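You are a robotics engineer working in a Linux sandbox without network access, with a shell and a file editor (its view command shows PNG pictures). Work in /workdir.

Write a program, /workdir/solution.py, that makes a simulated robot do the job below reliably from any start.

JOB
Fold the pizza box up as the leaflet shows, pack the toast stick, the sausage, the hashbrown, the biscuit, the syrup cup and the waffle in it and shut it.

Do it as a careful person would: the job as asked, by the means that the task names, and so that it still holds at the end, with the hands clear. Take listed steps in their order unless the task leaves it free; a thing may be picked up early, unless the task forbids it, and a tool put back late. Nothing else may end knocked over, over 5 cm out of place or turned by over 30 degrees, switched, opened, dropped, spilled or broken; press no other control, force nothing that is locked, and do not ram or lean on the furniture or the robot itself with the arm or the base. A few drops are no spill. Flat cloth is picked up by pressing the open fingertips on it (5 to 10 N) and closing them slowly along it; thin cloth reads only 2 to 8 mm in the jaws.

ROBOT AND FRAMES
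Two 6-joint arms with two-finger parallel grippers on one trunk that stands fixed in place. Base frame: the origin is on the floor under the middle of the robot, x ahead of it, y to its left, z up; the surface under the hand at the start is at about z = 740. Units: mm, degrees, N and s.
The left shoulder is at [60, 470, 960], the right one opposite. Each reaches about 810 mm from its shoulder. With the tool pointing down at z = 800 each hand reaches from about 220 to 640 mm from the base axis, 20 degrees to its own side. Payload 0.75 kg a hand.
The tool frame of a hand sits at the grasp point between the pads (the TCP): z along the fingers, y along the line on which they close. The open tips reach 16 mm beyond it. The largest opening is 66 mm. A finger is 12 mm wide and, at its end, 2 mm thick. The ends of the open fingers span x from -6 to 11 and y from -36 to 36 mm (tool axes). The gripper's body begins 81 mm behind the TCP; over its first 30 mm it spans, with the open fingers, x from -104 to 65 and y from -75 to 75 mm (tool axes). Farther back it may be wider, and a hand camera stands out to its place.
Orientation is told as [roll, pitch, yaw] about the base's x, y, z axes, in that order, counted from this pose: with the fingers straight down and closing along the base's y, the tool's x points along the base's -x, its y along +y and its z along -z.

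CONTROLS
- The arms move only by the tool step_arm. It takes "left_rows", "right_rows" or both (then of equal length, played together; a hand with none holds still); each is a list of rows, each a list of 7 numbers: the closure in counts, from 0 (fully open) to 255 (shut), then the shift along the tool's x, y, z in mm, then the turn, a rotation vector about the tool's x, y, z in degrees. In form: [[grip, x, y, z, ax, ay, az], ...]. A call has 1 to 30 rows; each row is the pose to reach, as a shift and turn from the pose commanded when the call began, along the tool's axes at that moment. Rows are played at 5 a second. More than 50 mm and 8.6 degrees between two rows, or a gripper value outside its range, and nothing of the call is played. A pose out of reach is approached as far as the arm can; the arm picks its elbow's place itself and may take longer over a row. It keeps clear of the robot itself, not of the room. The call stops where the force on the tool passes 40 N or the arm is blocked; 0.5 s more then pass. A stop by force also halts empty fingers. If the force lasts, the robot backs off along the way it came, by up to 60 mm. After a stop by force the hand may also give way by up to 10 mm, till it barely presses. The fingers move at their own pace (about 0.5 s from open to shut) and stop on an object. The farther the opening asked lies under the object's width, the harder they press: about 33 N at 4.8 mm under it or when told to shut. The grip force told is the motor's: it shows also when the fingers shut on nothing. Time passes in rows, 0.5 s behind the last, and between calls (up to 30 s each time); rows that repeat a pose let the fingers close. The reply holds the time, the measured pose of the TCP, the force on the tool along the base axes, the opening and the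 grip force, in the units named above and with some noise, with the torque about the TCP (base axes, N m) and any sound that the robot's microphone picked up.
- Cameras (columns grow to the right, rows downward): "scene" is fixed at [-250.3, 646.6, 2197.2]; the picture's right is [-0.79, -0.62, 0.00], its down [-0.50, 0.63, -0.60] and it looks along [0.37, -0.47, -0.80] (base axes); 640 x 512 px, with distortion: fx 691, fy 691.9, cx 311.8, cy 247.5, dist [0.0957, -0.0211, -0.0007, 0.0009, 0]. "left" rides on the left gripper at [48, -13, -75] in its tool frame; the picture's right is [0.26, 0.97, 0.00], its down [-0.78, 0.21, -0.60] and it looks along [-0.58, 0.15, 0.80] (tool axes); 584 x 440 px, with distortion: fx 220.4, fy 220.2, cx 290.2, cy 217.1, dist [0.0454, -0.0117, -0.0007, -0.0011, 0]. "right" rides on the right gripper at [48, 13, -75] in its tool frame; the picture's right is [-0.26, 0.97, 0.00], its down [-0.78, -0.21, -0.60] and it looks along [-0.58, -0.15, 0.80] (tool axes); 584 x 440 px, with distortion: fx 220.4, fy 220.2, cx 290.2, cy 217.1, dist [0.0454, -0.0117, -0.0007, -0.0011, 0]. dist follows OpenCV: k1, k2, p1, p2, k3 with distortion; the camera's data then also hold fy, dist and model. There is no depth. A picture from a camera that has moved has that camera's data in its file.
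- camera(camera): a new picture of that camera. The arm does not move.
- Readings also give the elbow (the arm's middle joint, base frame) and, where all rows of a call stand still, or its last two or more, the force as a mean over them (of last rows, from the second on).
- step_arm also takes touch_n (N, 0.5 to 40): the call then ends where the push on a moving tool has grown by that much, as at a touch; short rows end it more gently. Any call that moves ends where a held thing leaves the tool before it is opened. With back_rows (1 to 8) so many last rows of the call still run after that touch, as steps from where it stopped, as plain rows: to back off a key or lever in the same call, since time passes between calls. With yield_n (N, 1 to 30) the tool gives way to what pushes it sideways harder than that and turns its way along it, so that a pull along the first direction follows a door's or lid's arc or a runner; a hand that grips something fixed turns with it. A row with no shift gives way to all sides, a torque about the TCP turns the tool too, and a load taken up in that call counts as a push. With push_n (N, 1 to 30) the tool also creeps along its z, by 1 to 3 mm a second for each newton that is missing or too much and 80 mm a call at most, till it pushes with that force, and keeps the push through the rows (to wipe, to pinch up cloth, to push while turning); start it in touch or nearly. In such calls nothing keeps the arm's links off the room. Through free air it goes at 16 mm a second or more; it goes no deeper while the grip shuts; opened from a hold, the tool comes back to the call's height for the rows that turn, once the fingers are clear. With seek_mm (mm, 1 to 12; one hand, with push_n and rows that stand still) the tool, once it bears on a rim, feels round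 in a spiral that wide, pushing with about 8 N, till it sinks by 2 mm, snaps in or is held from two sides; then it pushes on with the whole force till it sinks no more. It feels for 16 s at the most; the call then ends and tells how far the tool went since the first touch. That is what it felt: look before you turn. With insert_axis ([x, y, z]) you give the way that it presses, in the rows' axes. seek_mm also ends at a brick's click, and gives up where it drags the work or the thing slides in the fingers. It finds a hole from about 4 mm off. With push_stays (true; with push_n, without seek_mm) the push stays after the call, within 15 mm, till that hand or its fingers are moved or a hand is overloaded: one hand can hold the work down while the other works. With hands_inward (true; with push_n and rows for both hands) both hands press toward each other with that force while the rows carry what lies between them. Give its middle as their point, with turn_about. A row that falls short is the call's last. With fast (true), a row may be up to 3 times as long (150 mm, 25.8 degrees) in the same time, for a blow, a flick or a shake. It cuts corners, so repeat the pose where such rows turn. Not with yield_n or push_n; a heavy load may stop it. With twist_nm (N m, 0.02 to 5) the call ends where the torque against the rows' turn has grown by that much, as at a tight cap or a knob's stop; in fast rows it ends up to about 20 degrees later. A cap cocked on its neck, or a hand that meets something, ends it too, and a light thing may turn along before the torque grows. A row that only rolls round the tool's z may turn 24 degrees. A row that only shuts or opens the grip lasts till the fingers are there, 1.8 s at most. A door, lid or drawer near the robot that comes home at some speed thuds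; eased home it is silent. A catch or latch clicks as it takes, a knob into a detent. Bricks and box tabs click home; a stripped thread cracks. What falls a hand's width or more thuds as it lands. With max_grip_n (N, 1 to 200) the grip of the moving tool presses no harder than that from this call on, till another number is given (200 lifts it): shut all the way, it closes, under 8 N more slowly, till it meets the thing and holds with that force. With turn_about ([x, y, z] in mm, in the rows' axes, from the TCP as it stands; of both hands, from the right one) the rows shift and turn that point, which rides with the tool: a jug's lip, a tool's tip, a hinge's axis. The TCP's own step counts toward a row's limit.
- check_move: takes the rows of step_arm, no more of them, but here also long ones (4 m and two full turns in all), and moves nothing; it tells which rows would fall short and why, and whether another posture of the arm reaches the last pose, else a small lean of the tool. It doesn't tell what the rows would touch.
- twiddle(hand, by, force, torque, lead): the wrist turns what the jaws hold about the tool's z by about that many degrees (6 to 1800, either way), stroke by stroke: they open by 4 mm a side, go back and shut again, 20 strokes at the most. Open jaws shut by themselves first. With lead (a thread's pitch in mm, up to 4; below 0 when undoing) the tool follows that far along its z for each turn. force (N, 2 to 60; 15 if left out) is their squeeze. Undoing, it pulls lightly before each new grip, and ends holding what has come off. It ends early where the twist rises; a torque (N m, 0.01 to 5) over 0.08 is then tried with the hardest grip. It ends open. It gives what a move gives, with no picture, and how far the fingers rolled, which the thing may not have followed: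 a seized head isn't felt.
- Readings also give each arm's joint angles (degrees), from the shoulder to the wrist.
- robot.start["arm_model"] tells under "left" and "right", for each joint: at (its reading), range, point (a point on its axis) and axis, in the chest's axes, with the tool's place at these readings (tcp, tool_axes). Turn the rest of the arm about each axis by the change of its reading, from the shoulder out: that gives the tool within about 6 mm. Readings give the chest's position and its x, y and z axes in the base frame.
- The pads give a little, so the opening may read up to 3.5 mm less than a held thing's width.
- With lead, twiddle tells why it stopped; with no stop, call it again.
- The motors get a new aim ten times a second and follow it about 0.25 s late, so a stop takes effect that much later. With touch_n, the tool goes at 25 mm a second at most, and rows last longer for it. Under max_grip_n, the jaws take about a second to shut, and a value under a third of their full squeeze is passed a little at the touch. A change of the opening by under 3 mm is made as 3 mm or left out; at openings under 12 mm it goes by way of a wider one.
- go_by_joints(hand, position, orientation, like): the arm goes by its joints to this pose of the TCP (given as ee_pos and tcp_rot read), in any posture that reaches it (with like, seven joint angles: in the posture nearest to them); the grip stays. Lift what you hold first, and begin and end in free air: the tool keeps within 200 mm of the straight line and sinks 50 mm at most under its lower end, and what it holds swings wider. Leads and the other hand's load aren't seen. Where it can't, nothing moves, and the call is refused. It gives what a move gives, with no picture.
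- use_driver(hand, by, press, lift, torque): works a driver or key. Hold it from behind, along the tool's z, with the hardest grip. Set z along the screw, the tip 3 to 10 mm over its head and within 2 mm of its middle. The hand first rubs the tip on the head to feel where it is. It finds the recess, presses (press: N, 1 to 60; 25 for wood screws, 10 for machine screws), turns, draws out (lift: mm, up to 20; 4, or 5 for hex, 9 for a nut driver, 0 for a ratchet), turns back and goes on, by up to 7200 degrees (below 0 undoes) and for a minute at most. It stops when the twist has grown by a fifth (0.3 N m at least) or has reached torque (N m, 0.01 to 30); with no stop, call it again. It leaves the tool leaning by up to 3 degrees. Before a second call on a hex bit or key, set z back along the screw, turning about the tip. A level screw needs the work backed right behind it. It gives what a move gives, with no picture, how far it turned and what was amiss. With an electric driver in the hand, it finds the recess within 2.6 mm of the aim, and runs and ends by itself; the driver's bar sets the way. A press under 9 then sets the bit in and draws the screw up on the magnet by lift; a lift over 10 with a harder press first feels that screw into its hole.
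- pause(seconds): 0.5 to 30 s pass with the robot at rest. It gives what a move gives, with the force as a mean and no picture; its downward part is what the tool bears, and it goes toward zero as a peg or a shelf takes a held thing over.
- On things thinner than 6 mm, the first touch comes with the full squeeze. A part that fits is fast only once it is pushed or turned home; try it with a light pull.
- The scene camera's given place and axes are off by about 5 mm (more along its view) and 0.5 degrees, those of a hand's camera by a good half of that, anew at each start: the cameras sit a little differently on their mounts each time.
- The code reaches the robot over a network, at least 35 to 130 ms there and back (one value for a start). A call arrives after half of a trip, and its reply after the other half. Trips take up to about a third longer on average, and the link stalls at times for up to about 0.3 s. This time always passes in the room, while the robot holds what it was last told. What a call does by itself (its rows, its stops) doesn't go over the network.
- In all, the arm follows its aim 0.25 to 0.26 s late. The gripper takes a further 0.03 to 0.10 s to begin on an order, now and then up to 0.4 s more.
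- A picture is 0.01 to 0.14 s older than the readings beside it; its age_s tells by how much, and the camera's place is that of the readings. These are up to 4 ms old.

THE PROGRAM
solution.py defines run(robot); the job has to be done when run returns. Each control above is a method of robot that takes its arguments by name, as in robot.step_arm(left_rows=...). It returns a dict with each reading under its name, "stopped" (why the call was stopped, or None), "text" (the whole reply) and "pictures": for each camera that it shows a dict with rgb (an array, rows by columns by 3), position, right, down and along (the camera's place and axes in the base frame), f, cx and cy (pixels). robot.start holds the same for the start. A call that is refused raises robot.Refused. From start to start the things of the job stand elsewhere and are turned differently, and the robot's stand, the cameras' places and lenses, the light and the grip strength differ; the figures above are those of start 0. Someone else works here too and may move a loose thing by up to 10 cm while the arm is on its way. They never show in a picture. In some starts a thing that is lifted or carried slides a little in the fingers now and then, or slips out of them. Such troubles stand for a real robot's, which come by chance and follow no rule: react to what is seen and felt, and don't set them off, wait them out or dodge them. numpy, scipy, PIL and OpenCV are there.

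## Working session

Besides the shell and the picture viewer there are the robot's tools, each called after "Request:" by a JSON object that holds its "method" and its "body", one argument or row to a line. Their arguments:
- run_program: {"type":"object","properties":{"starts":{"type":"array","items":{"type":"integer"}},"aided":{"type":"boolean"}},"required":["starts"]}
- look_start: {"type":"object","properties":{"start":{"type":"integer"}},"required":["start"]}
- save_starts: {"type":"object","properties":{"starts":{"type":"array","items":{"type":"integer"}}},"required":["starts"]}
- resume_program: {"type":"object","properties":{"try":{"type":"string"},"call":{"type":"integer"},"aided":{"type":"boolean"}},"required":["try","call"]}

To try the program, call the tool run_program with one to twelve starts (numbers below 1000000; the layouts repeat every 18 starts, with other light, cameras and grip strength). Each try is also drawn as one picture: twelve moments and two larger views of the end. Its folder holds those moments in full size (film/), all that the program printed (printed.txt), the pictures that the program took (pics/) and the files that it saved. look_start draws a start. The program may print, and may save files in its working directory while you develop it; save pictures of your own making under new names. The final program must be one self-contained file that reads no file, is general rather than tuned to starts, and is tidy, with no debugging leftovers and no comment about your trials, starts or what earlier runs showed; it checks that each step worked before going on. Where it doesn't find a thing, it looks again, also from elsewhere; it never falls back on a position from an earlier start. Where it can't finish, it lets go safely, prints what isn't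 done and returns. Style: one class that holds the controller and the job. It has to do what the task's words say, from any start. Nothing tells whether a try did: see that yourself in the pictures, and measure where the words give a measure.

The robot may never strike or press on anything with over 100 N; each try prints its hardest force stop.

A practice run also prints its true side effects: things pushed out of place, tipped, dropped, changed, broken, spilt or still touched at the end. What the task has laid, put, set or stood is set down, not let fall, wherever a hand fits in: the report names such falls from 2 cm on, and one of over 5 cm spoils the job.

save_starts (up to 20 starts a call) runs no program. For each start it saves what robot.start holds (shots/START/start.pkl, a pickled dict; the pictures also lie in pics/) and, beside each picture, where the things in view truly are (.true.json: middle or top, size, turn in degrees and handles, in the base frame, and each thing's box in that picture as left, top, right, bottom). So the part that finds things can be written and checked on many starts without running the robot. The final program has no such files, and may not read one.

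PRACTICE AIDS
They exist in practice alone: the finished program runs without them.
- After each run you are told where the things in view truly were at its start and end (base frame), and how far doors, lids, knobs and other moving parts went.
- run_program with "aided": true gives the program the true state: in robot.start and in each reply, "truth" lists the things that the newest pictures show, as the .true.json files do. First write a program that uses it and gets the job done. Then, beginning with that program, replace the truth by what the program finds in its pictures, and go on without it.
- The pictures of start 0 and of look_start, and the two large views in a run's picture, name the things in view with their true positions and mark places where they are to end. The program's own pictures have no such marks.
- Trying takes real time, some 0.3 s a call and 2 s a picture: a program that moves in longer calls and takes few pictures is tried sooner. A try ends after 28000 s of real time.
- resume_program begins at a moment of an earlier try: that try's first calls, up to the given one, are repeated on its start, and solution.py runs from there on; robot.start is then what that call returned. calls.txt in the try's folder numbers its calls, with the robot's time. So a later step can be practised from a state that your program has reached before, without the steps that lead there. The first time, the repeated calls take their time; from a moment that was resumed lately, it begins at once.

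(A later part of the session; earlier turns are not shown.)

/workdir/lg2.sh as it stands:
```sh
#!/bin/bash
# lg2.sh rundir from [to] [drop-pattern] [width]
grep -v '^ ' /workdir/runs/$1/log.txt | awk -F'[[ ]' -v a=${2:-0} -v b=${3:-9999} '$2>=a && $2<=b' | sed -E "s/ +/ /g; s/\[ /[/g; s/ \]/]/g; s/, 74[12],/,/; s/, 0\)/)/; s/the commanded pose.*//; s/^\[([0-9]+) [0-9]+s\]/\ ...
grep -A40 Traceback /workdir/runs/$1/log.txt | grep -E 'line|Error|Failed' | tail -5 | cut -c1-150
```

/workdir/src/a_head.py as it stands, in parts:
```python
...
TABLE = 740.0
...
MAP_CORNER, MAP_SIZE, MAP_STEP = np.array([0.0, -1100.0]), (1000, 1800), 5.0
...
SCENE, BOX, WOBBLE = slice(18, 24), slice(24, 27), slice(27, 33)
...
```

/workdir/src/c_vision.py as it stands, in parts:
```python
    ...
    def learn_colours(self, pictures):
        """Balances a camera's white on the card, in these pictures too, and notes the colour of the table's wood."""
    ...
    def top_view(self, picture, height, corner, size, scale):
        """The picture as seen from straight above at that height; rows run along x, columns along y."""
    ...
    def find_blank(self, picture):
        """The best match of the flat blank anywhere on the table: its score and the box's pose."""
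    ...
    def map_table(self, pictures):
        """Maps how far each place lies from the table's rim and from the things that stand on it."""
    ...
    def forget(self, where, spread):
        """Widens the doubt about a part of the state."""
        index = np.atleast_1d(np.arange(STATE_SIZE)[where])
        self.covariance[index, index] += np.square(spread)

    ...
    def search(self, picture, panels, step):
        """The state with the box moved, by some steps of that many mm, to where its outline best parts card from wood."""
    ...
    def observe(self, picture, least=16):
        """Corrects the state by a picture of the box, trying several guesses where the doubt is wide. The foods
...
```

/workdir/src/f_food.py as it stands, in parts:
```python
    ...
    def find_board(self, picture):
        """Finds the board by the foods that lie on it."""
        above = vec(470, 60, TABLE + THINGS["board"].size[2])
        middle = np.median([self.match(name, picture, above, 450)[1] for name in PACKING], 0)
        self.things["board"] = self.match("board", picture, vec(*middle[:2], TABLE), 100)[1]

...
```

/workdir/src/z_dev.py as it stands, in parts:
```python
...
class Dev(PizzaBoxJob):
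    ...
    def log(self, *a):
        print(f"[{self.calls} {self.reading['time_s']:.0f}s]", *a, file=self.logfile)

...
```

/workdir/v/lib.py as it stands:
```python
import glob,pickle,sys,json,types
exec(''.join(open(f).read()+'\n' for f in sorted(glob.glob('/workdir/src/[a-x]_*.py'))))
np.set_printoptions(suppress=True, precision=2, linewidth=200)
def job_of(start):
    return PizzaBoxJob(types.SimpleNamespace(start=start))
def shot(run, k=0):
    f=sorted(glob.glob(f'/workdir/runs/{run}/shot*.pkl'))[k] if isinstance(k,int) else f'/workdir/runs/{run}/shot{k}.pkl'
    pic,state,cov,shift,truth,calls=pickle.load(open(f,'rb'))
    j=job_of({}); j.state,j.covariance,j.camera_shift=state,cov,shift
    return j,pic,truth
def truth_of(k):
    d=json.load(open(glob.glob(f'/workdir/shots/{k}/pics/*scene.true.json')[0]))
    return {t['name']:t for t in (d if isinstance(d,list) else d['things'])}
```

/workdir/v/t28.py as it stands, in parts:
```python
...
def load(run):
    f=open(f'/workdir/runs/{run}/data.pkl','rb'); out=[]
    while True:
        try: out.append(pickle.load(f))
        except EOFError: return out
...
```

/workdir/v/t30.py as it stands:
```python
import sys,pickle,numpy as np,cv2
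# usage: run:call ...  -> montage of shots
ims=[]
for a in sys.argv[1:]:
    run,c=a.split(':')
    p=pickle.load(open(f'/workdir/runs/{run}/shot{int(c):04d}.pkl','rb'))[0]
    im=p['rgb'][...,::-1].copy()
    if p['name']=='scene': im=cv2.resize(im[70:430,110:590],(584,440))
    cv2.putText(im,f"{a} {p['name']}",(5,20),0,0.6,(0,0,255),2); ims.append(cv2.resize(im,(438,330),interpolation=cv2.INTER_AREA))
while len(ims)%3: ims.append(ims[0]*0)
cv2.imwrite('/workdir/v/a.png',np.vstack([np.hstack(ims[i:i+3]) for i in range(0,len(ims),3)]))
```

```bash
cd /workdir; cat > v/t40.py <<'E'
import glob,re,sys
import numpy as np
for d in sorted(sum([glob.glob(f'runs/{b}_start*') for b in sys.argv[1:]],[])):
    L=[l for l in open(d+'/log.txt') if not l.startswith(' ')]
    try: i=[k for k,l in enumerate(L) if 'MARK stage8' in l][0]
    except IndexError: continue
    out=[];b0=None
    for l in L[i:]:
        m=re.search(r'\] (push \[ *-20|tucked|guide|pressed|released|RETRY|MARK stage9)',l)
        if not m: continue
        b=re.search(r'box \((-?\d+), (-?\d+), \d+, (-?\d+)',l)
        if not b: out.append(m.group(1)); continue
        p=np.array([float(b.group(1)),float(b.group(2))]);a=np.radians(float(b.group(3)))
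        if m.group(1).startswith('push'): b0=p
        g=lambda n:(re.search(rf' {n}=(\d+)',l) or [0,'-'])[1]
        out.append(f"{m.group(1)[0]}{(p-b0)@[-np.sin(a),np.cos(a)]:.0f}/f{g('flap')}/l{g('lid')}")
    print(d[5:],' '.join(out))
E
python3 v/t40.py 07[5-9] 08[0-1]
```

```text
077_start231 p0/f68/l64 t0/f116/l69 g-1/f114/l75 g-4/f107/l81 g-3/f105/l82 p-2/f89/l92 r-2/f88/l92 MARK stage9
078_start238 p0/f65/l59 t0/f122/l66 g-0/f134/l70 g-1/f129/l75 RETRY p0/f76/l66 t-3/f89/l72 g-7/f88/l79 RETRY p0/f76/l64 t-6/f86/l73 g-10/f85/l80 RETRY
079_start235 p0/f67/l64 t0/f102/l70 g0/f111/l77 g1/f118/l78 g1/f112/l81 p1/f90/l90 r1/f89/l92 RETRY p0/f89/l92 t0/f89/l92 g0/f89/l92 g0/f89/l92 g0/f89/l92 p0/f88/l92 r0/f88/l92 RETRY p0/f88/l92 t0/f88/l92 g0/f88/l92 g0/f88/l92 g0/f88/l92 p0/f88/l92 r0/f88/l92 RETRY
079_start236 p0/f66/l65 t-1/f100/l71 g-1/f106/l78 g-1/f110/l80 g-1/f98/l83 p-1/f88/l92 r-1/f88/l92 MARK stage9
079_start247 p0/f63/l65 t-6/f90/l72 g-11/f89/l79 g-18/f92/l82 g-18/f92/l86
079_start248 p0/f64/l63 t-2/f94/l72 g-5/f98/l78 g-6/f96/l82 g-6/f92/l85 p-6/f88/l92 r-6/f87/l93 MARK stage9
079_start259 p0/f61/l61 t1/f102/l68 g-0/f106/l76 g-0/f112/l78 g-0/f105/l81 p-0/f91/l89 r0/f89/l91 MARK stage9
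079_start264 p0/f61/l64 t-6/f87/l72 g-12/f84/l79 g-25/f92/l82 g-25/f91/l86 p-25/f86/l94 r-25/f86/l94 RETRY RETRY RETRY
081_start274 p0/f71/l64 t0/f104/l70 g0/f117/l73 g0/f118/l78 g1/f107/l82 p1/f91/l90 r1/f89/l91 MARK stage9
081_start275 p0/f65/l66 t-6/f85/l73 g-10/f84/l79 g-23/f92/l82 g-23/f92/l87 p-23/f87/l93 r-23/f86/l94 MARK stage9
081_start276 p0/f65/l64 t-2/f91/l72 g-7/f88/l79 g-13/f93/l82 g-13/f92/l86 p-13/f86/l94 r-13/f86/l94 MARK stage9
081_start280 p0/f62/l63 t-1/f99/l70 g-1/f105/l76 g-1/f110/l77 g-1/f103/l81 p-1/f90/l90 r-1/f89/l92 MARK stage9
081_start281 p0/f60/l65 t-7/f83/l73 g-11/f81/l80 RETRY p0/f61/l65 t-12/f74/l74 g-15/f74/l80 g-18/f68/l84 g-18/f60/l84 p-17/f25/l87 r-17/f41/l57 MARK stage9
081_start282 p0/f62/l64 t-1/f101/l70 g-2/f106/l77 g-2/f112/l80 g-2/f104/l82 p-2/f89/l91 r-3/f87/l92 MARK stage9
081_start283 p0/f62/l63 t-7/f83/l73 g-11/f84/l79 g-29/f92/l83 g-29/f91/l87 p-29/f87/l92 r-29/f87/l93 MARK stage9
081_start285 p0/f64/l67 t-4/f88/l73 g-9/f84/l80 g-20/f92/l83 g-20/f91/l87 p-20/f86/l94 r-20/f86/l94 MARK stage9
081_start287 p0/f65/l65 t-4/f93/l73 g-10/f89/l80 g-9/f94/l76 g-10/f92/l84 p-10/f86/l94 r-10/f86/l94 MARK stage9
```

```bash
cd /workdir; for d in runs/081_start*; do awk '/MARK stage8/{f=1} f' $d/log.txt | grep -E '\] (shut|look right)' | sed -E 's/ +/ /g; s/^\[([0-9]+) [0-9]+s\]/\1/' | cut -c1-230 | sed "s/^/${d: -3} /"; done; grep -n "LID_POSES" src/a_head.py; grep -n "def seen" -A22 src/z_dev.py
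```

```text
274 889 shut (array([0., 1., 0.]), 0) [0. 1. 0.] 0 -48 66.91629148545266 0.01123890143523975 0.1386985182426575
274 924 look right 94/0 d [1.9 0.8 0.7] back=95~2/90 lid=84~2/91 FBE=93~2/90
275 1025 shut (array([0., 1., 0.]), 0) [0. 1. 0.] 0 -48 69.39354250713347 0.018155626022036724 0.18313310781959144
275 1068 look right 88/0 d [-3.2 -1.1 -0.1] back=88~2/88 lid=91~1/94 FW=94~2/97 NW=98~2/91
276 1027 shut (array([0., 1., 0.]), 0) [0. 1. 0.] 0 -48 63.43682591800255 0.13160302316136535 0.25687735960196945
276 1068 look right 84/0 d [ 1. 1.7 -0.2] back=88~2/88 lid=91~2/94 NBE=93~3/90 NW=99~2/92
280 911 shut (array([0., 1., 0.]), 0) [0. 1. 0.] 0 -48 66.02155565129739 0.046961065196810266 0.11888859205147287
280 946 look right 110/0 d [-8.3 0.9 -0. ] back=95~2/90 lid=84~2/92 FBE=94~2/90 NW=99~2/92
281 950 shut (array([0., 1., 0.]), 0) [0. 1. 0.] 0 -48 67.70624929564805 0.00037489650546784027 0.13095179058946574
281 990 shut (array([0., 1., 0.]), 0) [0. 1. 0.] 0 -48 93.4252140700529 0.10851869658021383 1.3309425489180997
281 1027 look right 37/0 d [-13.3 -2.4 0.5] top=83~0/78 back=85~7/54 lid=92~22/56 flap=64~2/41 NW=97~2/91
282 1009 shut (array([0., 1., 0.]), 0) [0. 1. 0.] 0 -48 64.5598427666813 0.008622483924699272 0.2282578287150481
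282 1049 look right 107/0 d [-5.7 -3.7 0.3] back=93~2/88 lid=87~2/92 FBE=96~2/90 NBE=93~2/90 NW=99~2/92
283 916 shut (array([0., 1., 0.]), 0) [0. 1. 0.] 0 -48 65.11013441414786 0.0056335465578006465 0.09247440070326923
283 959 look right 113/0 d [-8.2 -2.7 0.2] back=88~7/88 lid=90~6/93
285 829 shut (array([0., 1., 0.]), 0) [0. 1. 0.] -45 -48 66.83585821265328 2.48252261219837 9.290767587574257
285 872 look right 81/0 d [-3.3 -3.6 -0.1] back=93~2/88 lid=86~2/94 FW=96~2/92
287 910 shut (array([0., 1., 0.]), 0) [0. 1. 0.] 0 -48 67.0479116703184 0.011051155025999055 0.3421959945728285
287 949 look right 84/0 d [-4.9 0.2 -0. ] back=94~2/88 lid=85~2/94 FBE=93~2/90 NBE=94~2/90 NW=99~2/91
126:LID_POSES = [(0, 0), (30, 30), (52, 38), (75, 45), (88, 62), (88, 91)]  # the back wall's and the lid's folds, from flat to shut
116:    def seen(self, picture, fit):
117-        keep, self.state = self.state, fit.state
118-        overlay(self, picture, f"ov_{self.calls:04d}_look.png")
119-        sd = np.sqrt(np.diag(fit.covariance))
120-        self.log("look", picture["name"], f"{fit.right}/{fit.wrong}", "d", self.state[BOX] - self.true_box() if self.truth else self.state[BOX],
121-                 " ".join(f"{SHORT[n]}={self.state[FOLD[n]]:.0f}~{sd[FOLD[n]]:.0f}/{self.angles().get(n, np.nan):.0f}" for n in CREASES
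122-                          if sd[FOLD[n]] > 5 or np.sqrt(self.covariance[FOLD[n], FOLD[n]]) > 5 or abs(self.angles().get(n, self.state[FOLD[n]]) - self.state[FOLD[n]]) > 3))
123-        self.state = keep
124-
125-    def spotted(self, name, picture, score, pose):
126-        t = self.truth.get(name)
127-        self.log("spot", name, picture["name"], f"{score:.2f}", "at", self.local(pose[:3]), int(wrap(pose[3] - self.state[BOX][2], 180)),
128-                 *(("err", pose[:2] - t["centre"][:2], round(pose[2] - t["foot_top_z"][0], 1), int(wrap(pose[3] - t["yaw"], symmetry(name))), "tilt", t["tilt"], "" if t["call"] == self.calls else "old") if t else ()))
129-
130-    def snap(self, camera, name=None):
131-        picture = self.shoot(camera)
132-        keep = self.state.copy()
133-        for n, a in self.angles().items():
134-            self.state[FOLD[n]] = a
135-        overlay(self, picture, f"ov_{self.calls:04d}_{name or camera}.png")
136-        self.state = keep
137-        return picture
138-
```

```bash
cd /workdir; cat src/b_motion.py
```

```text
class PizzaBoxJob:
    """The arms' controller, the estimator of arms and box, and the job."""

    def __init__(self, robot):
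        self.robot = robot
        self.reading = robot.start
        self.state = np.zeros(STATE_SIZE)
        spread = np.full(STATE_SIZE, FIXED)
        for hand in HANDS:
            spread[JOINTS[hand]] = [0.7, 0.6, 0.6, 2.2, 2.2, 2.5]
            spread[MOUNT[hand]] = 0.35
        spread[SCENE] = [6, 6, 8, 0.5, 0.5, 0.5]
        self.covariance = np.diag(spread ** 2)
        self.camera_shift = {hand: np.zeros(3) for hand in HANDS}
        self.command = {}
        self.adrift = set()  # the hands whose commanded pose is known only roughly
        self.aim = {}
        self.trend = {hand: np.zeros(6) for hand in HANDS}
        self.trim = {hand: np.zeros(6) for hand in HANDS}
        self.effort = {hand: np.zeros(6) for hand in HANDS}
        self.width = {hand: OPEN for hand in HANDS}
        self.force = {hand: np.zeros(3) for hand in HANDS}
        self.load = {hand: np.zeros(3) for hand in HANDS}
        self.squeeze = 200.0
        self.cargo = np.zeros((0, 3))  # the corners of a carried food, in the tool's axes from the tip
        self.clicks = 0
        self.table_felt = 0.0  # how much higher the left hand feels the table than it is thought to be
        self.squared = set()  # the side walls that a grip has set upright
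        self.room = self.support = None
        self.gains = {}  # for each camera, its white balance
        self.wood = {}  # for each camera, the colour of the table
        self.things = {}  # for the board and each food: x, y, the height it lies at, and its turn

    # ------------------------------------------------------------------ the arms

    def call(self, control, **arguments):
        reply = getattr(self.robot, control)(**arguments)
        if "left_ee_pos" in reply:
            self.reading = reply
        self.clicks += reply["text"].count("click")
        return reply

    def read_pose(self, hand):
        tool = from_rpy(self.reading[hand + "_tcp_rot"])
        return vec(*self.reading[hand + "_ee_pos"]) + tool @ TIP, tool

    def read_joints(self, hand):
        rough = np.delete(vec(*self.reading[hand + "_joint angles"]), 2)
        fine = inverse(hand, *self.read_pose(hand), like=rough)
        return rough if fine is None else fine

    def joints(self, hand):
        """The true joint angles, as far as they are known."""
        return self.read_joints(hand) + self.state[JOINTS[hand]]

    def pose(self, hand):
        return forward(hand, self.joints(hand))

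    def opening(self, hand="right"):
        return self.reading[hand + "_width"]

    def holds(self, hand):
        """Whether the jaws press on something as thick as a food."""
        return self.opening(hand) > 12 and self.reading[hand + "_gripper_force"] > 1.2

    def leeway(self, hand, q):
        """How far each joint is from its limits; below zero for a pose that is out of reach."""
        if q is None:
            return -np.ones(6)
        read = q - self.state[JOINTS[hand]]
        return np.minimum(read - JOINT_LOW, JOINT_HIGH - read)

    def reaches(self, hand, tip, tool, margin=4.0):
        return self.leeway(hand, inverse(hand, tip, tool)).min() > margin

    def order(self, hand, tip, tool):
        """Commands a pose outright. Rows count from the commanded pose, and after a stop that is only about
        where each hand stands."""
        with suppress(self.robot.Refused):
            for _ in range(3):
                if not self.call("go_by_joints", hand=hand, position=list(map(float, tip - tool @ TIP)),
                                 orientation=list(map(float, to_rpy(tool))))["stopped"]:
                    self.command[hand] = tip, tool
                    self.adrift.discard(hand)
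                    return
        self.command[hand] = self.read_pose(hand)
        self.adrift.add(hand)

    def anchor(self, hand):
        self.aim[hand], self.force[hand], self.effort[hand] = self.joints(hand), np.zeros(3), np.zeros(6)
        self.order(hand, *self.read_pose(hand))

    def motor_pose(self, hand, q, force, trend):
        """The pose to command so that the soft joints, moving with that trend, are at q and exert the force."""
        elbow, wrist, tip, _, axes = links(hand, q)
        reach = np.hypot(*(wrist - SHOULDER[hand])[:2])
        sag = vec(0, 0.0024 * reach, 0.37, 0, 0, 0)
        friction = vec(0.15, 0.15 + 0.0014 * reach, 0.48, 0.2, 0.27, 0.17)
        pivots = np.array([SHOULDER[hand]] * 2 + [elbow] + [wrist] * 3)
        torque = np.cross(axes, tip - pivots) @ force / 1000
        lead = friction * trend - sag + torque / STIFFNESS + self.trim[hand] + self.effort[hand]
        return forward(hand, q - self.state[JOINTS[hand]] + lead)

    def play(self, tracks, trend=None):
        """Plays, for each hand, a list of (joint angles, opening, force), one entry a row.

        The lead that overcomes the joints' friction is taken back at the end: a joint that rests has none.
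        """
        count = max(len(track) for track in tracks.values()) + 2
        poses = {}
        for hand, track in tracks.items():
            poses[hand] = []
            for k, (q, width, force) in enumerate(track + track[-1:] * (count - len(track))):
                if k < len(track):
                    self.trend[hand] = np.clip((q - self.aim[hand]) / 0.04, -1, 1) if trend is None else trend
                self.aim[hand], self.width[hand], self.force[hand] = q, width, force
                poses[hand].append((*self.motor_pose(hand, q, force, self.trend[hand] * (k <= len(track))), width))
        rows = [{hand: poses[hand][i] for hand in tracks} for i in range(count)]
        while rows:
            batch, last = [], self.command
            while rows and len(batch) < 30:
                now = rows[0]
                parts = 1 + int(max(max(np.linalg.norm(now[h][0] - last[h][0]) / 47,
                                        np.linalg.norm(turn_of(last[h][1].T @ now[h][1])) / 8.4) for h in tracks))
                last = {h: (*self.between(last[h], now[h], 1 / parts), now[h][2]) for h in tracks}
                if any(np.linalg.norm(turn_of(self.command[h][1].T @ last[h][1])) > 150 for h in tracks):
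                    break
                batch.append(last)
                rows = rows[parts == 1:]
            rows = batch[self.send(batch):] + rows

    def send(self, batch):
        """Sends one call's rows; tells how many of them were played."""
        arguments = {}
        for hand in batch[0]:
            tip, tool = self.command[hand]
            arguments[hand + "_rows"] = [
                [float(np.clip(255 * (1 - width / OPEN), 0, 255)),
                 *map(float, (p - r @ TIP - tip + tool @ TIP) @ tool), *map(float, turn_of(tool.T @ r))]
                for p, r, width in (row[hand] for row in batch)]
        reply = self.call("step_arm", max_grip_n=self.squeeze, **arguments)
        stop, played = reply["stopped"] or "", len(batch)
        if "left the tool" in stop and (not len(self.cargo) or any(map(self.holds, batch[0]))):
            played = int((re.findall(r"row (\d+)", stop) or [played])[0])
        elif stop or "out of reach" in reply["text"]:
            for hand in HANDS:
                self.anchor(hand)
            raise Failed("the arm stopped short: " + (stop or "out of reach"))
        self.command.update({hand: pose[:2] for hand, pose in batch[played - 1].items()})
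        if stop:
            for hand in HANDS:
                self.order(hand, *self.command[hand])
        return played

    @staticmethod
    def between(a, b, share):
        return a[0] + (b[0] - a[0]) * share, a[1] @ turn(turn_of(a[1].T @ b[1]) * share)

    def track(self, hand, waypoints, speed, start=None, least=1):
        """Rows along straight lines through waypoints: (tip, tool[, opening[, force]])."""
        q, width, force = start or (self.aim[hand], self.width[hand], self.force[hand])
        here = forward(hand, q)
        rows = []
        for tip, tool, *rest in waypoints:
            new_width = rest[0] if rest and rest[0] is not None else width
            new_force = rest[1] if len(rest) > 1 else np.zeros(3)
            count = max(least, int(np.ceil(max(np.linalg.norm(tip - here[0]) / speed,
                                               np.linalg.norm(turn_of(here[1].T @ tool)) / 7.5))))
            for k in range(1, count + 1):
                q = inverse(hand, *self.between(here, (tip, tool), k / count), like=q)
                if self.leeway(hand, q).min() < 0:
                    raise Failed(f"the {hand} hand can't reach {np.round(tip)}")
                rows.append((q, width + (new_width - width) * k / count, force + (new_force - force) * k / count))
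            here, width, force = (tip, tool), new_width, new_force
        return rows

    def move(self, hand, *waypoints, speed=35.0):
        self.play({hand: self.track(hand, waypoints, speed)})

    def settle(self, hand, tolerance=1.2, tries=4):
        """In free air, trims the command till the tip rests where it was aimed."""
        for _ in range(tries):
            if np.linalg.norm(self.pose(hand)[0] - forward(hand, self.aim[hand])[0]) < tolerance:
                break
            error = self.aim[hand] - self.joints(hand)
            away = np.abs(error) > [0.05, 0.07, 0.08, 0.2, 0.15, 0.3]
            onward = away & (np.sign(error) * self.trend[hand] > 0.9)
            self.trim[hand] = np.clip(self.trim[hand] + error * np.where(onward, 0.9, 0.4 * away), -0.7, 0.7)
            self.play({hand: [(self.aim[hand], self.width[hand], self.force[hand])]}, np.sign(error) * away)

    def strive(self, hand):
        """Under a load, asks more of the joints that have given way; tells how far off the tip is."""
        limit = vec(3.5, 1.5, 1.2, 1.5, 1.0, 2.0)
        self.effort[hand] = np.clip(self.effort[hand] + 0.9 * (self.aim[hand] - self.joints(hand)), -limit, limit)
        return np.linalg.norm(self.pose(hand)[0] - forward(hand, self.aim[hand])[0])

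    def grip(self, hand, width, rows=1):
        self.play({hand: [(self.aim[hand], width, self.force[hand])] * rows})

    def strain(self, hand, poses, alone=False):
        """How awkward a series of poses is for the arm: near its limits, with the wrist straight, or close to the
        robot's frame or the other hand, which is parked for work done alone."""
        q, cost, other = None, 0.0, HANDS[hand == "left"]
        other = hull(*((PARKED[other], DOWN) if alone else self.pose(other)))
        for tip, tool, *_ in poses:
            q = inverse(hand, tip, tool, like=q)
            room = self.leeway(hand, q)
            if room.min() < 4:
                return np.inf
            balls = hull(tip, tool)
            gap = (np.linalg.norm(balls[:, None] - other, axis=2) - HULL[:, 3] - HULL[:, 3:]).min()
            cost = max(cost, excess(20 - room).sum() + 2 * excess(20 - abs(q[4])) + 2 * excess(20 - gap)
                       + excess(BEAM - (balls[:, 0] - HULL[:, 3]).min()))
        return cost + abs(inverse(hand, *poses[0][:2])[5] - self.aim[hand][5]) / 60

    def balls(self, hand, q):
        """Balls that cover an arm and mark the corners of what it carries: their middles and radii."""
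        (tip, tool), (middles, radii) = forward(hand, q), arm_balls(hand, q, OPEN)
        return np.vstack([middles, tip + self.cargo @ tool.T]), np.r_[radii, np.zeros(len(self.cargo))]

    def crossing(self, hand, start, goal, height, arch):
        """Joint angles from one posture to another, with nothing under that height and in an arch above it."""
        way = [forward(hand, start + (goal - start) * k / 20) for k in range(21)]
        count = 1 + int(arch / 25 + 20 * max(
            max(np.linalg.norm(b[0] - a[0]) / 42, np.linalg.norm(turn_of(a[1].T @ b[1])) / 7.5) for a, b in zip(way, way[1:])))
        path = []
        for share in np.linspace(0, 1, count + 1)[1:-1]:
            q = start + (goal - start) * share
            _, wrist, place, axes, _ = links(hand, q)
            middles, radii = self.balls(hand, q)
            lift = excess(height - (middles[:, 2] - radii).min()) + arch * np.sqrt(np.sin(np.pi * share))
            radial = (wrist - SHOULDER[hand]) * [1, 1, 0]
            reach = np.sqrt(excess(max(np.linalg.norm(wrist - SHOULDER[hand]), 575) ** 2
                                   - (wrist[2] + lift - SHOULDER[hand][2]) ** 2))
            lifted = inverse(hand, place + Z * lift - unit(radial) * excess(np.linalg.norm(radial) - reach), axes, like=q)
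            path.append(lifted if self.leeway(hand, lifted).min() > 0 else q)
        return path + [goal]

    def travel(self, hand, tip, tool, width=None, height=TABLE + 110):
        """Goes up to a height, over by the joints (in an arch where the lid is in the way) and straight down to a pose."""
        here, axes = forward(hand, self.aim[hand])
        self.effort[hand] = np.zeros(6)
        if hand in self.adrift:
            self.order(hand, *self.command[hand])
        width = self.width[hand] if width is None else width
        rows = self.track(hand, [(here + Z * max(height - here[2], 0), axes)], 45) if here[2] < height - 5 else []
        start, opening = (rows[-1][0] if rows else self.aim[hand]), self.width[hand]
        above = tip + Z * max(height - tip[2], 0)
        goal = inverse(hand, above, tool)
        if self.leeway(hand, goal).min() < 0:
            raise Failed(f"the {hand} hand can't reach {np.round(tip)}")
        lid = self.solids(family("lid"))
        path = max((self.crossing(hand, start, goal, min(height, above[2]), arch)
                    for arch in ((0, 70, 140, 210) if self.state[FOLD["back"]] > 15 else (0,))),
                   key=lambda path: round(min(25, *(clearance(*self.balls(hand, q), lid) for q in path)) / 4))
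        rows += [(q, opening + (width - opening) * (k + 1) / len(path), np.zeros(3)) for k, q in enumerate(path)]
        self.play({hand: rows + self.track(hand, [(tip, tool, width)], 30, start=rows[-1])})

    def regulate(self, hand, force, most=9.0):
        """Trims what is asked of the joints toward that force on the world; tells how much push is missing."""
        miss = vec(*self.reading[hand + "_contact_force"]) + force
        miss[:2] -= np.clip(miss[:2], -1.5, 1.5)
        self.force[hand] = self.force[hand] + np.clip(miss * [0.5, 0.5, 0.8], -most, most)
        return -miss[2]

    def bear(self, hand, waypoints, force, speed=7.0, rows=14):
        """Goes through waypoints while the fingertips bear on the card, in the end with that force."""
        track = self.track(hand, waypoints, speed)
        rise = (force - self.load[hand]) / len(track)
        for k in range(0, len(track), rows):
            part = track[k:k + rows]
            self.play({hand: [(q, width, self.force[hand] + rise * (i + 1)) for i, (q, width, _) in enumerate(part)]})
            self.load[hand] = self.load[hand] + rise * len(part)
            self.regulate(hand, self.load[hand], 4.0)

    def press(self, hand, pose, push):
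        """Comes down to a pose and presses till the force is there."""
        self.load[hand] = -Z * push
        track = self.track(hand, [pose], 6)
        self.play({hand: track + [(*track[-1][:2], -Z * push * share) for share in (0, 0.5, 1)]})
        for _ in range(6):
            if abs(self.regulate(hand, -Z * push)) < 3.5:
                return
            self.grip(hand, self.width[hand])
        raise Failed(f"the {hand} hand finds nothing to press on")
```

```bash
cd /workdir; ./lg2.sh 081_start271 684 760 'NFE|FFE|front|top|inner|near|far|flap' 190 | cut -c1-190; echo; ./lg2.sh 081_start279 636 745 'NFE|FFE|front|top|inner|near|far|flap' 190 | cut -c1-190
```

```text
684 look right 57/0 d [-6.8 -5. 0.3] NBE=85~4/82
684 crease flap 0 -1 0 34 73
684 MARK flap call 684
684 MARK stage6 call 684
684 place [-84. 192. 18.] 26 0 now 289 room 80
690 look right 151/0 d [-5.4 -1.6 0.1]~0/79 NBE=85~4/82
690 place [0. 0. 0.] 2 2 now 2 room 80
691 pin tray (-1,(0,22,5.0),30)
696 behind ear err [-1.3 -1.2 -0.] w 63.7 gf 0.1 F [0.3 0.5 0.] (394,-28,1) NBE=82
697 tucked err [1.3 -1.4 -0.5] w 27.3 gf 0.2 F [1.1 0.3 -0.4] (394,-28,1) NBE=158
700 ear free err [0.4 0.4 -0.6] w 65.9 gf 0.1 F [1.2 1.4 -1.1] (394,-28,1) NBE=94
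706 behind ear err [0.1 1.3 2.7] w 65.9 gf 0.1 F [-3.7 -2.5 0.7] (394,-28,1) FBE=78
707 tucked err [-0.2 -0. -0.2] w 27.5 gf 0.5 F [-0.1 0.2 -0.3] (394,-28,1) FBE=161
710 ear free err [-0.2 0.2 -1.4] w 65.6 gf 0.0 F [2. 1.4 0.2] (394,-28,1) FBE=97
710 wing (1,1) inf
713 wing held err [0.3 0.2 -1.3] w 2.4 gf 13.7 F [-0.6 0.7 0.5] (394,-28,1) FW=92
720 RETRY fold_back the right hand can't reach [481. -142. 902.]
727 look scene 212/0 d [-4.7 -1.5 -0.1] back=4~3/nan lid=-2~4/nan
727 place [0. 0. 0.] 3 3 now 3 room 80
728 pin tray (-1,(0,22,5.0),30)
732 behind ear err [-0.4 -1. -0.1] w 65.9 gf 0.0 F [0.2 -0.5 -0.4] (393,-28,1) NBE=94
733 tucked err [1.2 -1.2 0.2] w 27.3 gf 0.4 F [-0.4 0.2 -0.6] (393,-28,1) NBE=158
736 ear free err [0.6 -0.8 -1.] w 65.9 gf 0.0 F [2.7 2.8 -1.2] (393,-28,1) NBE=94
738 behind ear err [-0.9 -1.1 0.2] w 65.9 gf 0.1 F [1.1 0.8 -0.1] (393,-28,1) FBE=97
739 tucked err [-0. -0.6 -1.4] w 27.3 gf 0.3 F [3.8 2. -1.6] (393,-28,1) FBE=161
742 ear free err [-0.2 -0.4 -1.2] w 65.9 gf 0.1 F [-1.3 -1.1 0.2] (393,-28,1) FBE=97
742 wing (1,1) inf
745 wing held err [0.6 -0.4 1.7] w 2.4 gf 14.7 F [0.9 -0.7 -0.7] (393,-28,1) FW=92 lid=-4
752 RETRY fold_back the right hand can't reach [481. -141. 903.]
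759 look scene 202/0 d [-4.9 -0.8 -0.2] back=2~3/nan lid=-1~4/nan
759 place [0. 0. 0.] 3 3 now 3 room 80
760 pin tray (-1,(0,22,5.0),30)

636 look right 58/0 d [-0.3 -2.8 -0.1] 
636 crease flap 0 -1 0 34 66
636 MARK flap call 636
636 MARK stage6 call 636
636 place [-84. 12. 18.] 93 33 now 176 room 5
642 look right 128/0 d [-0.3 -0.8 0.3]~0/80
642 place [0. 0. 0.] 51 51 now 51 room 8
643 pin tray (-1,(-20,34,5.0),30,10)
653 behind ear err [-0.4 -0.3 0.3] w 64.8 gf 0.1 F [-1.5 0.5 0.5] (412,-144,2) NBE=85
654 tucked err [1.7 -1.6 0.1] w 27.3 gf 0.0 F [1.8 -0.4 0.2] (412,-144,2) NBE=172
657 ear free err [-0.9 2. -0.3] w 65.9 gf 0.1 F [-0.8 0.1 -1.5] (412,-144,2) NBE=103
660 behind ear err [-0.2 -0.2 -0.9] w 65.9 gf 0.0 F [0.1 -0.1 -0.1] (412,-144,2) FBE=80
661 tucked err [0.1 -3.6 -0.3] w 25.9 gf 0.9 F [-0.6 -1.1 -0.5] (412,-144,2) FBE=142
664 ear free err [-1.4 1.1 -2.] w 65.9 gf 0.1 F [0.3 0.4 -0.8] (412,-144,2) FBE=86
664 wing (-1,-1) 2.2925460772782467
669 wing held err [1.2 -0.7 -0.2] w 0.0 gf 17.3 F [0.5 0.4 0.4] (412,-144,2) NW=98
669 RETRY fold_back the wing isn't between the fingers
677 look right 110/0 d [1.1 -1.7 -0.3]~0/79 FBE=92~2/86 NBE=92~2/103
677 place [0. 0. 0.] 32 32 now 32 room -5
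678 pin tray (-1,(-20,34,5.0),30)
689 behind ear err [-0.5 -1.3 -2.1] w 65.9 gf 0.0 F [-1.1 -0.8 -0.8] (414,-138,5) NBE=103
690 tucked err [1.7 0.8 0.4] w 26.2 gf 0.1 F [0.4 0.3 -0.6] (414,-138,5) NBE=161
693 ear free err [0.9 0.4 -0.8] w 65.9 gf 0.0 F [1.3 0.3 -0.6] (414,-138,5) NBE=103
697 behind ear err [-0.6 -0.8 -0.] w 65.9 gf 0.0 F [-2.8 -1.7 0.] (414,-138,5) FBE=86
698 tucked err [1. -1. 0.2] w 25.9 gf 0.1 F [1.6 0.5 0.1] (414,-138,5) FBE=160
701 ear free err [1. 0.7 -0.4] w 65.9 gf 0.2 F [3.6 0.9 0.5] (414,-138,5) FBE=96
701 wing (-1,-1) 0.6995899257974777
704 wing held err [2.1 -1. -0.5] w 2.4 gf 13.1 F [-0.7 -0.3 -0.7] (414,-138,5) NW=93
721 lowered err [-0.3 -0.4 -0.5] w 2.4 gf 13.1 F [0.3 -0. 1.3] (414,-138,5) lid=31 NW=93
722 let go err [-0.2 0.5 -0.6] w 30.5 gf 0.0 F [1.8 0.5 -1.1] (414,-138,5) lid=31 NW=93
723 lid free err [0.2 0.1 -0.3] w 30.5 gf 0.0 F [0.4 -0.2 -0.6] (414,-138,5) NW=93
729 look scene 50/0 d [2.7 0.9 0.9] back=35~3/nan lid=34~3/nan
731 look right 47/17 d [0. -0.7 -0.1] back=30~5/38 lid=31~5/31 FBE=92~2/96 NBE=92~2/103 NW=98~2/93
731 RETRY fold_back the can't be found
735 look scene 51/0 d [2.8 -0.3 0.2] back=38~2/nan lid=31~2/nan
737 look right 46/0 d [0.4 1.7 0.] back=36~4/38 lid=33~6/31 FBE=92~2/96 NBE=92~2/103 NW=98~2/93
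737 RETRY fold_back the can't be found
741 MARK end call 741
```

```bash
cd /workdir; ls runs/081_start279/ | grep -E 'shot' | sed 's/shot//; s/.pkl//' | tr '\n' ' '; echo; ls runs/081_start279/film | head -20; grep -E 'place|MARK' runs/081_start279/log.txt | sed -E 's/ +/ /g' | cut -c1-100 | tr '\n' ';'; cat > v/t41.py <<'E'
import sys,glob,pickle,numpy as np
for f in sorted(glob.glob(f'runs/{sys.argv[1]}/shot*.pkl')):
    pic,state,cov,shift,truth,calls=pickle.load(open(f,'rb'))
    o=[]
    for n in ('toast stick','waffle','board'):
        for k,t in truth.items():
            if n in k and t.get('call',calls)==calls: o.append(f"{n[:3]} {np.round(t['centre'][:2]).astype(int)} {t.get('yaw')}")
    if o: print(calls,pic['name'],*o,end=' | ')
E
python3 v/t41.py 081_start279
```

```text
0003 0005 0007 0009 0011 0013 0015 0018 0020 0032 0034 0047 0049 0061 0063 0076 0078 0086 0088 0090 0107 0109 0122 0124 0139 0141 0154 0156 0165 0167 0169 0180 0192 0206 0219 0221 0237 0239 0254 0256 0266 0268 0278 0280 0291 0293 0306 0308 0320 0322 0328 0334 0340 0343 0345 0347 0349 0352 0354 0418 0424 0426 0441 0443 0456 0458 0473 0475 0485 0487 0493 0499 0501 0514 0516 0527 0529 0541 0543 0554 0556 0565 0567 0569 0585 0587 0600 0602 0617 0619 0634 0636 0642 0677 0729 0731 0735 0737 
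00_0s.png
01_45s.png
02_95s.png
03_163s.png
04_262s.png
05_426s.png
06_606s.png
07_790s.png
08_975s.png
09_1203s.png
10_1485s.png
11_1645s.png
[7 8s] MARK stage1 call 7;[18 36s] MARK stage2 call 18;[18 36s] place [0. 0. 0.] 25 25 now 25 room 10;[88 173s] MARK near call 88;[88 173s] place [0. 0. 0.] 37 37 now 37 room -6;[167 324s] MARK far call 167;[167 324s] MARK stage3 call 167;[169 329s] place [0. 0. 0.] 0 0 now 0 room 14;[180 368s] MARK near_front_ear call 180;[180 368s] place [0. 0. 0.] 0 0 now 0 room 19;[192 409s] MARK far_front_ear call 192;[192 409s] place [0. 0. 0.] 0 0 now 0 room 15;[206 453s] MARK far_back_ear call 206;[206 453s] place [0. 0. 0.] 34 34 now 34 room 13;[219 494s] MARK near_back_ear call 219;[219 494s] MARK stage4 call 219;[219 494s] place [0. 0. 0.] 51 51 now 51 room 14;[322 674s] MARK inner call 322;[322 674s] place [0. 0. 0.] 14 14 now 14 room -18;[328 689s] place [0. 0. 0.] 0 0 now 0 room -14;[334 704s] place [-84. 120. 18.] 74 52 now 397 room 26;[340 722s] place [0. 0. 0.] 53 53 now 53 room 26;[352 752s] MARK ready call 352;[391 826s] MARK clamped call 391;[418 884s] MARK stage5 call 418;[418 884s] place [180. 72. -60.] 55 12 now 65 room 14;[424 902s] place [0. 0. 0.] 23 19 now 23 room 16;[487 1027s] MARK far_wing call 487;[487 1027s] place [-12. -12. 48.] 122 91 now 365 room 15;[493 1043s] place [12. 12. 0.] 106 64 now 143 room 14;[499 1059s] place [0. 0. 0.] 101 101 now 101 room 11;[567 1198s] MARK near_wing call 567;[567 1198s] place [0. 0. 0.] 11 11 now 11 room -6;[636 1315s] MARK flap call 636;[636 1315s] MARK stage6 call 636;[636 1315s] place [-84. 12. 18.] 93 33 now 176 room 5;[642 1331s] place [0. 0. 0.] 51 51 now 51 room 8;[677 1440s] place [0. 0. 0.] 32 32 now 32 room -5;[741 1645s] MARK end call 741;3 scene toa [315   9] -4.0 waf [384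 230] -3.0 boa [327 123] -6.0 | 5 scene toa [315   9] -4.0 waf [384 230] -3.0 | 7 scene toa [315   9] -4.0 waf [384 230] -3.0 | 9 right toa [315   9] -4.0 waf [384 230] -3.0 | 11 right toa [315   9] -4.0 waf [384 230] -3.0 | 13 right toa [315   9] -4.0 waf [384 230] -3.0 | 15 right toa [315   9] -4.0 waf [384 230] -3.0 | 18 right toa [315   9] -4.0 waf [384 230] -3.0 | 20 right toa [315   9] -4.0 waf [384 230] -3.0 | 32 right toa [315   9] -4.0 waf [384 230] -3.0 | 34 right toa [315   9] -4.0 waf [384 230] -3.0 | 47 right toa [315   9] -4.0 waf [384 230] -3.0 | 49 right toa [315   9] -4.0 waf [384 230] -3.0 | 61 right toa [315   9] -4.0 waf [384 230] -3.0 | 63 right toa [315   9] -4.0 waf [384 230] -3.0 | 76 right toa [315   9] -4.0 waf [384 230] -3.0 | 78 right toa [315   9] -4.0 waf [384 230] -3.0 | 86 right toa [315   9] -4.0 waf [384 230] -3.0 | 88 right toa [315   9] -4.0 waf [384 230] -3.0 | 90 right toa [315   9] -4.0 waf [384 230] -3.0 | 107 right toa [315   9] -4.0 waf [384 230] -3.0 | 109 right toa [315   9] -4.0 waf [384 230] -3.0 | 122 right toa [315   9] -4.0 waf [384 230] -3.0 | 124 right toa [315   9] -4.0 waf [384 230] -3.0 | 139 right toa [315   9] -4.0 waf [384 230] -3.0 | 141 right toa [315   9] -4.0 waf [384 230] -3.0 | 154 right toa [315   9] -4.0 waf [384 230] -3.0 | 156 right toa [315   9] -4.0 waf [384 230] -3.0 | 165 right toa [315   9] -4.0 waf [384 230] -3.0 | 167 right toa [315   9] -4.0 waf [384 230] -3.0 | 169 right toa [315   9] -4.0 waf [384 230] -3.0 | 180 right toa [315   9] -4.0 waf [384 230] -3.0 | 192 right toa [315   9] -4.0 waf [384 230] -3.0 | 206 right toa [315   9] -4.0 waf [384 230] -3.0 | 219 right toa [315   9] -4.0 waf [384 230] -3.0 | 221 right toa [315   9] -4.0 waf [384 230] -3.0 | 237 right toa [315   9] -4.0 waf [384 230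] -3.0 | 239 right toa [315   9] -4.0 waf [384 230] -3.0 | 254 right toa [315   9] -4.0 waf [384 230] -3.0 | 256 right toa [315   9] -4.0 waf [384 230] -3.0 | 266 right toa [315   9] -4.0 waf [384 230] -3.0 | 268 right toa [315   9] -4.0 waf [384 230] -3.0 | 278 right toa [315   9] -4.0 waf [384 230] -3.0 | 280 right toa [315   9] -4.0 waf [384 230] -3.0 | 291 right toa [315   9] -4.0 waf [384 230] -3.0 | 293 right toa [315   9] -4.0 waf [384 230] -3.0 | 306 right toa [315   9] -4.0 waf [384 230] -3.0 | 308 right toa [315   9] -4.0 waf [384 230] -3.0 | 320 right toa [315   9] -4.0 waf [384 230] -3.0 | 322 right toa [315   9] -4.0 waf [384 230] -3.0 | 328 right toa [315   9] -4.0 waf [384 230] -3.0 | 334 right toa [315   9] -4.0 waf [384 230] -3.0 | 340 right toa [315   9] -4.0 waf [384 230] -3.0 | 343 left toa [315   9] -4.0 waf [384 230] -3.0 boa [327 123] -6.0 | 345 left toa [315   9] -4.0 waf [384 230] -3.0 boa [327 123] -6.0 | 347 left toa [315   9] -4.0 waf [384 230] -3.0 boa [327 123] -6.0 | 349 left toa [315   9] -4.0 waf [384 230] -3.0 boa [327 123] -6.0 | 352 left toa [315   9] -4.0 waf [384 230] -3.0 boa [327 123] -6.0 | 354 left toa [315   9] -4.0 waf [384 230] -3.0 boa [327 123] -6.0 | 418 right toa [315   9] -4.0 waf [384 230] -3.0 | 424 right toa [315   9] -4.0 waf [384 230] -3.0 | 426 right toa [315   9] -4.0 waf [384 230] -3.0 | 441 right toa [315   9] -4.0 waf [384 230] -3.0 | 443 right toa [315   9] -4.0 waf [384 230] -3.0 | 456 right toa [315   9] -4.0 waf [384 230] -3.0 | 458 right toa [315   9] -4.0 waf [384 230] -3.0 | 473 right toa [315   9] -4.0 waf [384 230] -3.0 | 475 right toa [315   9] -4.0 waf [384 230] -3.0 | 485 right toa [315   9] -4.0 waf [384 230] -3.0 | 487 right toa [315   9] -4.0 waf [384 230] -3.0 | 493 right toa [315   9] -4.0 waf [384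 230] -3.0 | 499 right toa [315   9] -4.0 waf [384 230] -3.0 | 501 right toa [315   9] -4.0 waf [384 230] -3.0 | 514 right toa [315   9] -4.0 waf [384 230] -3.0 | 516 right toa [315   9] -4.0 waf [384 230] -3.0 | 527 right toa [315   9] -4.0 waf [384 230] -3.0 | 529 right toa [315   9] -4.0 waf [384 230] -3.0 | 541 right toa [315   9] -4.0 waf [384 230] -3.0 | 543 right toa [315   9] -4.0 waf [384 230] -3.0 | 554 right toa [315   9] -4.0 waf [384 230] -3.0 | 556 right toa [315   9] -4.0 waf [384 230] -3.0 | 565 right toa [315   9] -4.0 waf [384 230] -3.0 | 567 right toa [315   9] -4.0 waf [384 230] -3.0 | 569 right toa [315   9] -4.0 waf [384 230] -3.0 | 585 right toa [315   9] -4.0 waf [384 230] -3.0 | 587 right toa [315   9] -4.0 waf [384 230] -3.0 | 600 right toa [315   9] -4.0 waf [384 230] -3.0 | 602 right toa [315   9] -4.0 waf [384 230] -3.0 | 617 right toa [315   9] -4.0 waf [384 230] -3.0 | 619 right toa [315   9] -4.0 waf [384 230] -3.0 | 634 right toa [315   9] -4.0 waf [384 230] -3.0 | 636 right toa [315   9] -4.0 waf [384 230] -3.0 | 642 right toa [243  22] -18.0 waf [364 219] -17.0 | 677 right toa [243  22] -18.0 waf [364 219] -17.0 | 729 scene toa [242  26] -18.0 waf [363 223] -18.0 | 731 right toa [242  26] -18.0 waf [363 223] -18.0 | 735 scene toa [242  26] -18.0 waf [363 223] -18.0 | 737 right toa [242  26] -18.0 waf [363 223] -18.0 | 
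```

```bash
cd /workdir; cat > v/t42.py <<'E'
exec(open('/workdir/v/lib.py').read())
run=sys.argv[1]
ps=[shot(run,k) for k in (0,1,2)]
j=shot(run,3)[0]; j0=ps[-1][0]
pics=[p[1] for p in ps]
# colours were balanced in place only after the shots were saved
_, j0.state[BOX], best = max(((*j0.find_blank(p), p) for p in pics), key=lambda f: f[0])
j0.forget(BOX,[15,15,3]); j0.learn_colours(pics); j0.seen=lambda *a:None; j0.spotted=lambda *a:None; j0.log=lambda *a:None
j0.observe(best); j0.map_table(pics); j0.find_board(pics[-1])
print(j0.things, j0.state[BOX])
v=j0.top_view(pics[-1],TABLE,MAP_CORNER,MAP_SIZE,MAP_STEP)[...,::-1].copy()
e=(j0.room>0).astype(np.uint8); e=e-cv2.erode(e,np.ones((3,3))); v[e>0]=(0,255,0)
v=cv2.resize(v,None,fx=2,fy=2)
ims=[v[::-1,::-1]]
for c in sys.argv[2:]:
    jj,p,t=shot(run,'%04d'%int(c))
    ims.append(cv2.resize(jj.top_view(p,TABLE,MAP_CORNER,MAP_SIZE,MAP_STEP)[...,::-1],None,fx=2,fy=2)[::-1,::-1])
cv2.imwrite('v/a.png',np.hstack(ims)); print(np.hstack(ims).shape)
E
python3 v/t42.py 081_start279 729; grep -n "def find_board" -A22 src/f_food.py
```

```text
{'board': array([328.75, 118.75, 740.  , 171.  ])} [ 427.36 -318.06  -23.57]
(400, 1440, 3)
77:    def find_board(self, picture):
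78-        """Finds the board by the foods that lie on it."""
79-        above = vec(470, 60, TABLE + THINGS["board"].size[2])
80-        middle = np.median([self.match(name, picture, above, 450)[1] for name in PACKING], 0)
81-        self.things["board"] = self.match("board", picture, vec(*middle[:2], TABLE), 100)[1]
82-
83-    def sight_closely(self, hand, name, near):
84-        """Looks for a food under a hand. Glare may hide it, so the hand also looks from a little aside."""
85-        tip, tool = forward(hand, self.aim[hand])
86-        inward = unit((SHOULDER[hand] - tip) * [1, 1, 0])
87-        for aside in (0 * Z, 45 * inward + 10 * Z, 25 * inward + 45 * np.cross(Z, inward) + 25 * Z):
88-            if aside.any():
89-                self.move(hand, (tip + aside, tool))
90-            if self.sight(name, self.shoot(hand), near, 125):
91-                return
92-        if not self.sight(name, self.shoot("scene"), near, 125):
93-            raise Failed(f"the {name} isn't where it was")
94-
95-    def sight_tray(self, picture):
96-        """Finds the box as this picture's camera sees it."""
97-        self.forget(BOX, [6, 6, 2])
98-        self.observe(picture, least=30)
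99-
```

View /workdir/v/a.png

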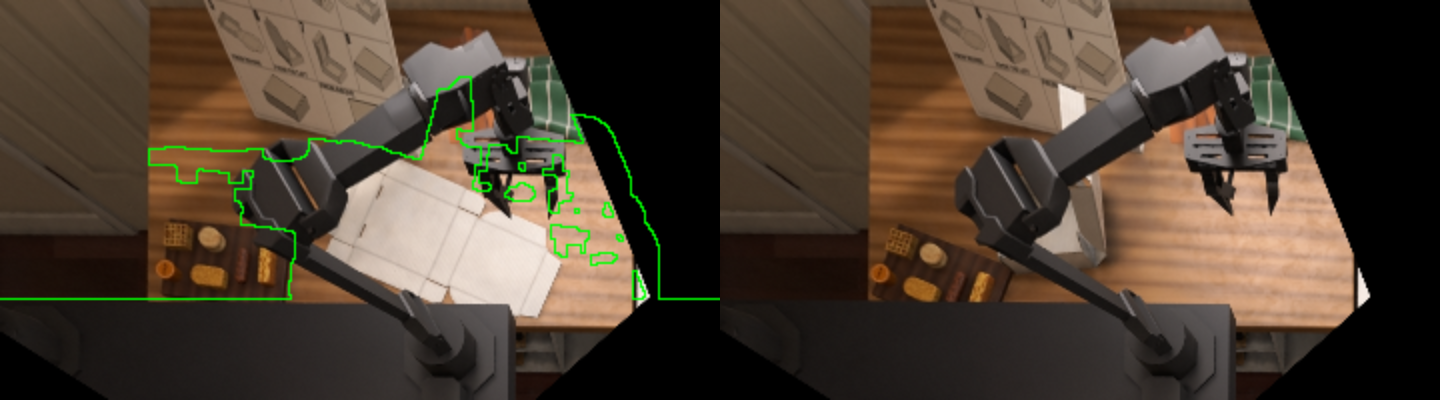

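```bash
cd /workdir; for d in runs/079_start* runs/081_start*; do awk '/lid free/{f=1} /MARK stage7/{f=0} f' $d/log.txt | grep -E '\] look' | sed -E 's/ +/ /g; s/^\[([0-9]+) [0-9]+s\] look//; s/ d \[.*//' | tr '\n' ' ' | sed "s/^/${d: -3}/"; echo -n '; '; done; echo; r=081_start279; python3 v/t30.py $r:642 $r:677 $r:731; ./lg2.sh 081_start278 316 449 'NFE|FFE|near|far|NBE|FBE' 190 | cut -c1-170
```

```text
234 scene 225/0 ; 235 scene 291/0 ; 236 scene 243/0 ; 242 scene 234/0 ; 243 scene 201/0 ; 247 scene 219/1 ; 248 scene 266/0 ; 255 scene 208/0 ; 259 scene 217/0 ; ; 264 scene 72/0 ; 268 scene 223/0 ; ; 274 scene 213/0 ; 275 scene 193/0 ; 276 scene 233/0 ; ; 279 scene 50/0  right 47/17  scene 51/0  right 46/0 ; 280 scene 206/0 ; 281 scene 213/0 ; 282 scene 221/0 ; 283 scene 261/0 ; 285 scene 221/0 ; 287 scene 209/0 ; 
316 look right 67/0 d [-3.6 -3.1 -0.6] 
316 crease inner 0 1 0 34 57
316 MARK inner call 316
316 place [0. 0. 0.] 0 0 now 0 room -9
322 look right 77/0 d [-3.8 -4. -0.7]~2/89
322 place [-72. 240. -6.] 313 287 now 891 room 80
328 look right 148/0 d [-1.6 -2.5 -0.7] 
328 place [-12. 72. -6.] 169 117 now 285 room 12
334 look right 146/0 d [-0.9 -2.1 -0.5] 
334 place [0. 0. 0.] 113 113 now 113 room 12
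347 look left 38/5 d [-0.7 -2.2 -0.6] 
347 look left 2/36 d [-0.8 -2.2 -0.6] 
347 look left 12/10 d [-0.7 -2.2 -0.6] 
347 look left 13/1 d [-0.6 -2.4 -0.7] 
347 look left 2/47 d [-0.7 -2.3 -0.6] 
347 RETRY close_front the left hand's camera doesn't see the box
353 look right 142/0 d [-0.9 -2.4 -0.6] 
353 place [0. 0. 0.] 113 113 now 113 room 11
354 MARK ready call 354
354 front 1 8 27.80461934316397
357 look left 1/28 d [-0.9 -2.5 -0.6] 
365 inner held err [0.7 0.6 0.8] w 5.0 gf 5.8 F [-0. 2.3 0.2] (302,-295,-3) inner=60 top=3 front=2
366 lifted err [5. 6.6 -7.1] w 9.2 gf 5.2 F [0.8 0.1 -2.9] (302,-295,-3,1) inner=46 top=3 front=38
368 lift free err [1.4 0.2 0.7] w 30.0 gf 0.0 F [2.2 -3.2 -0.4] (302,-295,-3) inner=49 top=2 front=19
373 under [165.3 -10.1] err [-2.1 7. -12.1] w 65.7 gf 0.0 F [0.8 0.6 5.6] (302,-295,-3) inner=49 top=2 front=20
373 RETRY close_front the left hand doesn't get under the front wall
381 look right 134/0 d [-0.1 -2.7 -0.9] front=18~3/nan~2/72
381 place [0. 12. 0.] 114 93 now 120 room 16
387 look right 128/0 d [-0.5 -2.6 -0.]~2/72
387 place [0. 0. 0.] 89 89 now 89 room 15
388 MARK ready call 388
388 front 1 0 16.02208268309334
391 look left 3/21 d [-0.5 -2.6 -0.] inner=54~2/49
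400 under [166.9 -11.8] err [-0.6 8.7 -14.1] w 65.1 gf 0.0 F [-0.3 4.7 8.6] (299,-282,-4) inner=49 top=2 front=18
400 RETRY close_front the left hand doesn't get under the front wall
408 look right 123/0 d [0.1 -2.6 -0.4]~2/72
408 place [0. 0. 0.] 93 93 now 93 room 16
409 MARK ready call 409
409 front 1 0 16.224209834596834
412 look left 2/23 d [0.1 -2.6 -0.4] inner=54~2/49
419 under [166.6 -11.8] err [-2.8 8.1 -14.] w 65.9 gf 0.2 F [-2.4 5.3 3.6] (297,-282,-4) inner=49 top=2 front=19
419 RETRY close_front the left hand doesn't get under the front wall
427 look right 136/0 d [-0.3 -3. -0.4]~2/72
427 place [0. 0. 0.] 94 94 now 94 room 15
428 MARK ready call 428
428 front 1 0 16.91746024687484
431 look left 1/24 d [-0.3 -2.8 -0.4] inner=54~2/49
441 under [166.1 -11.6] err [-2.7 8. -13.7] w 65.3 gf 0.1 F [-0.3 1.9 7.9] (296,-282,-4) inner=49 top=2 front=17
441 RETRY close_front the left hand doesn't get under the front wall
449 MARK end call 449
```

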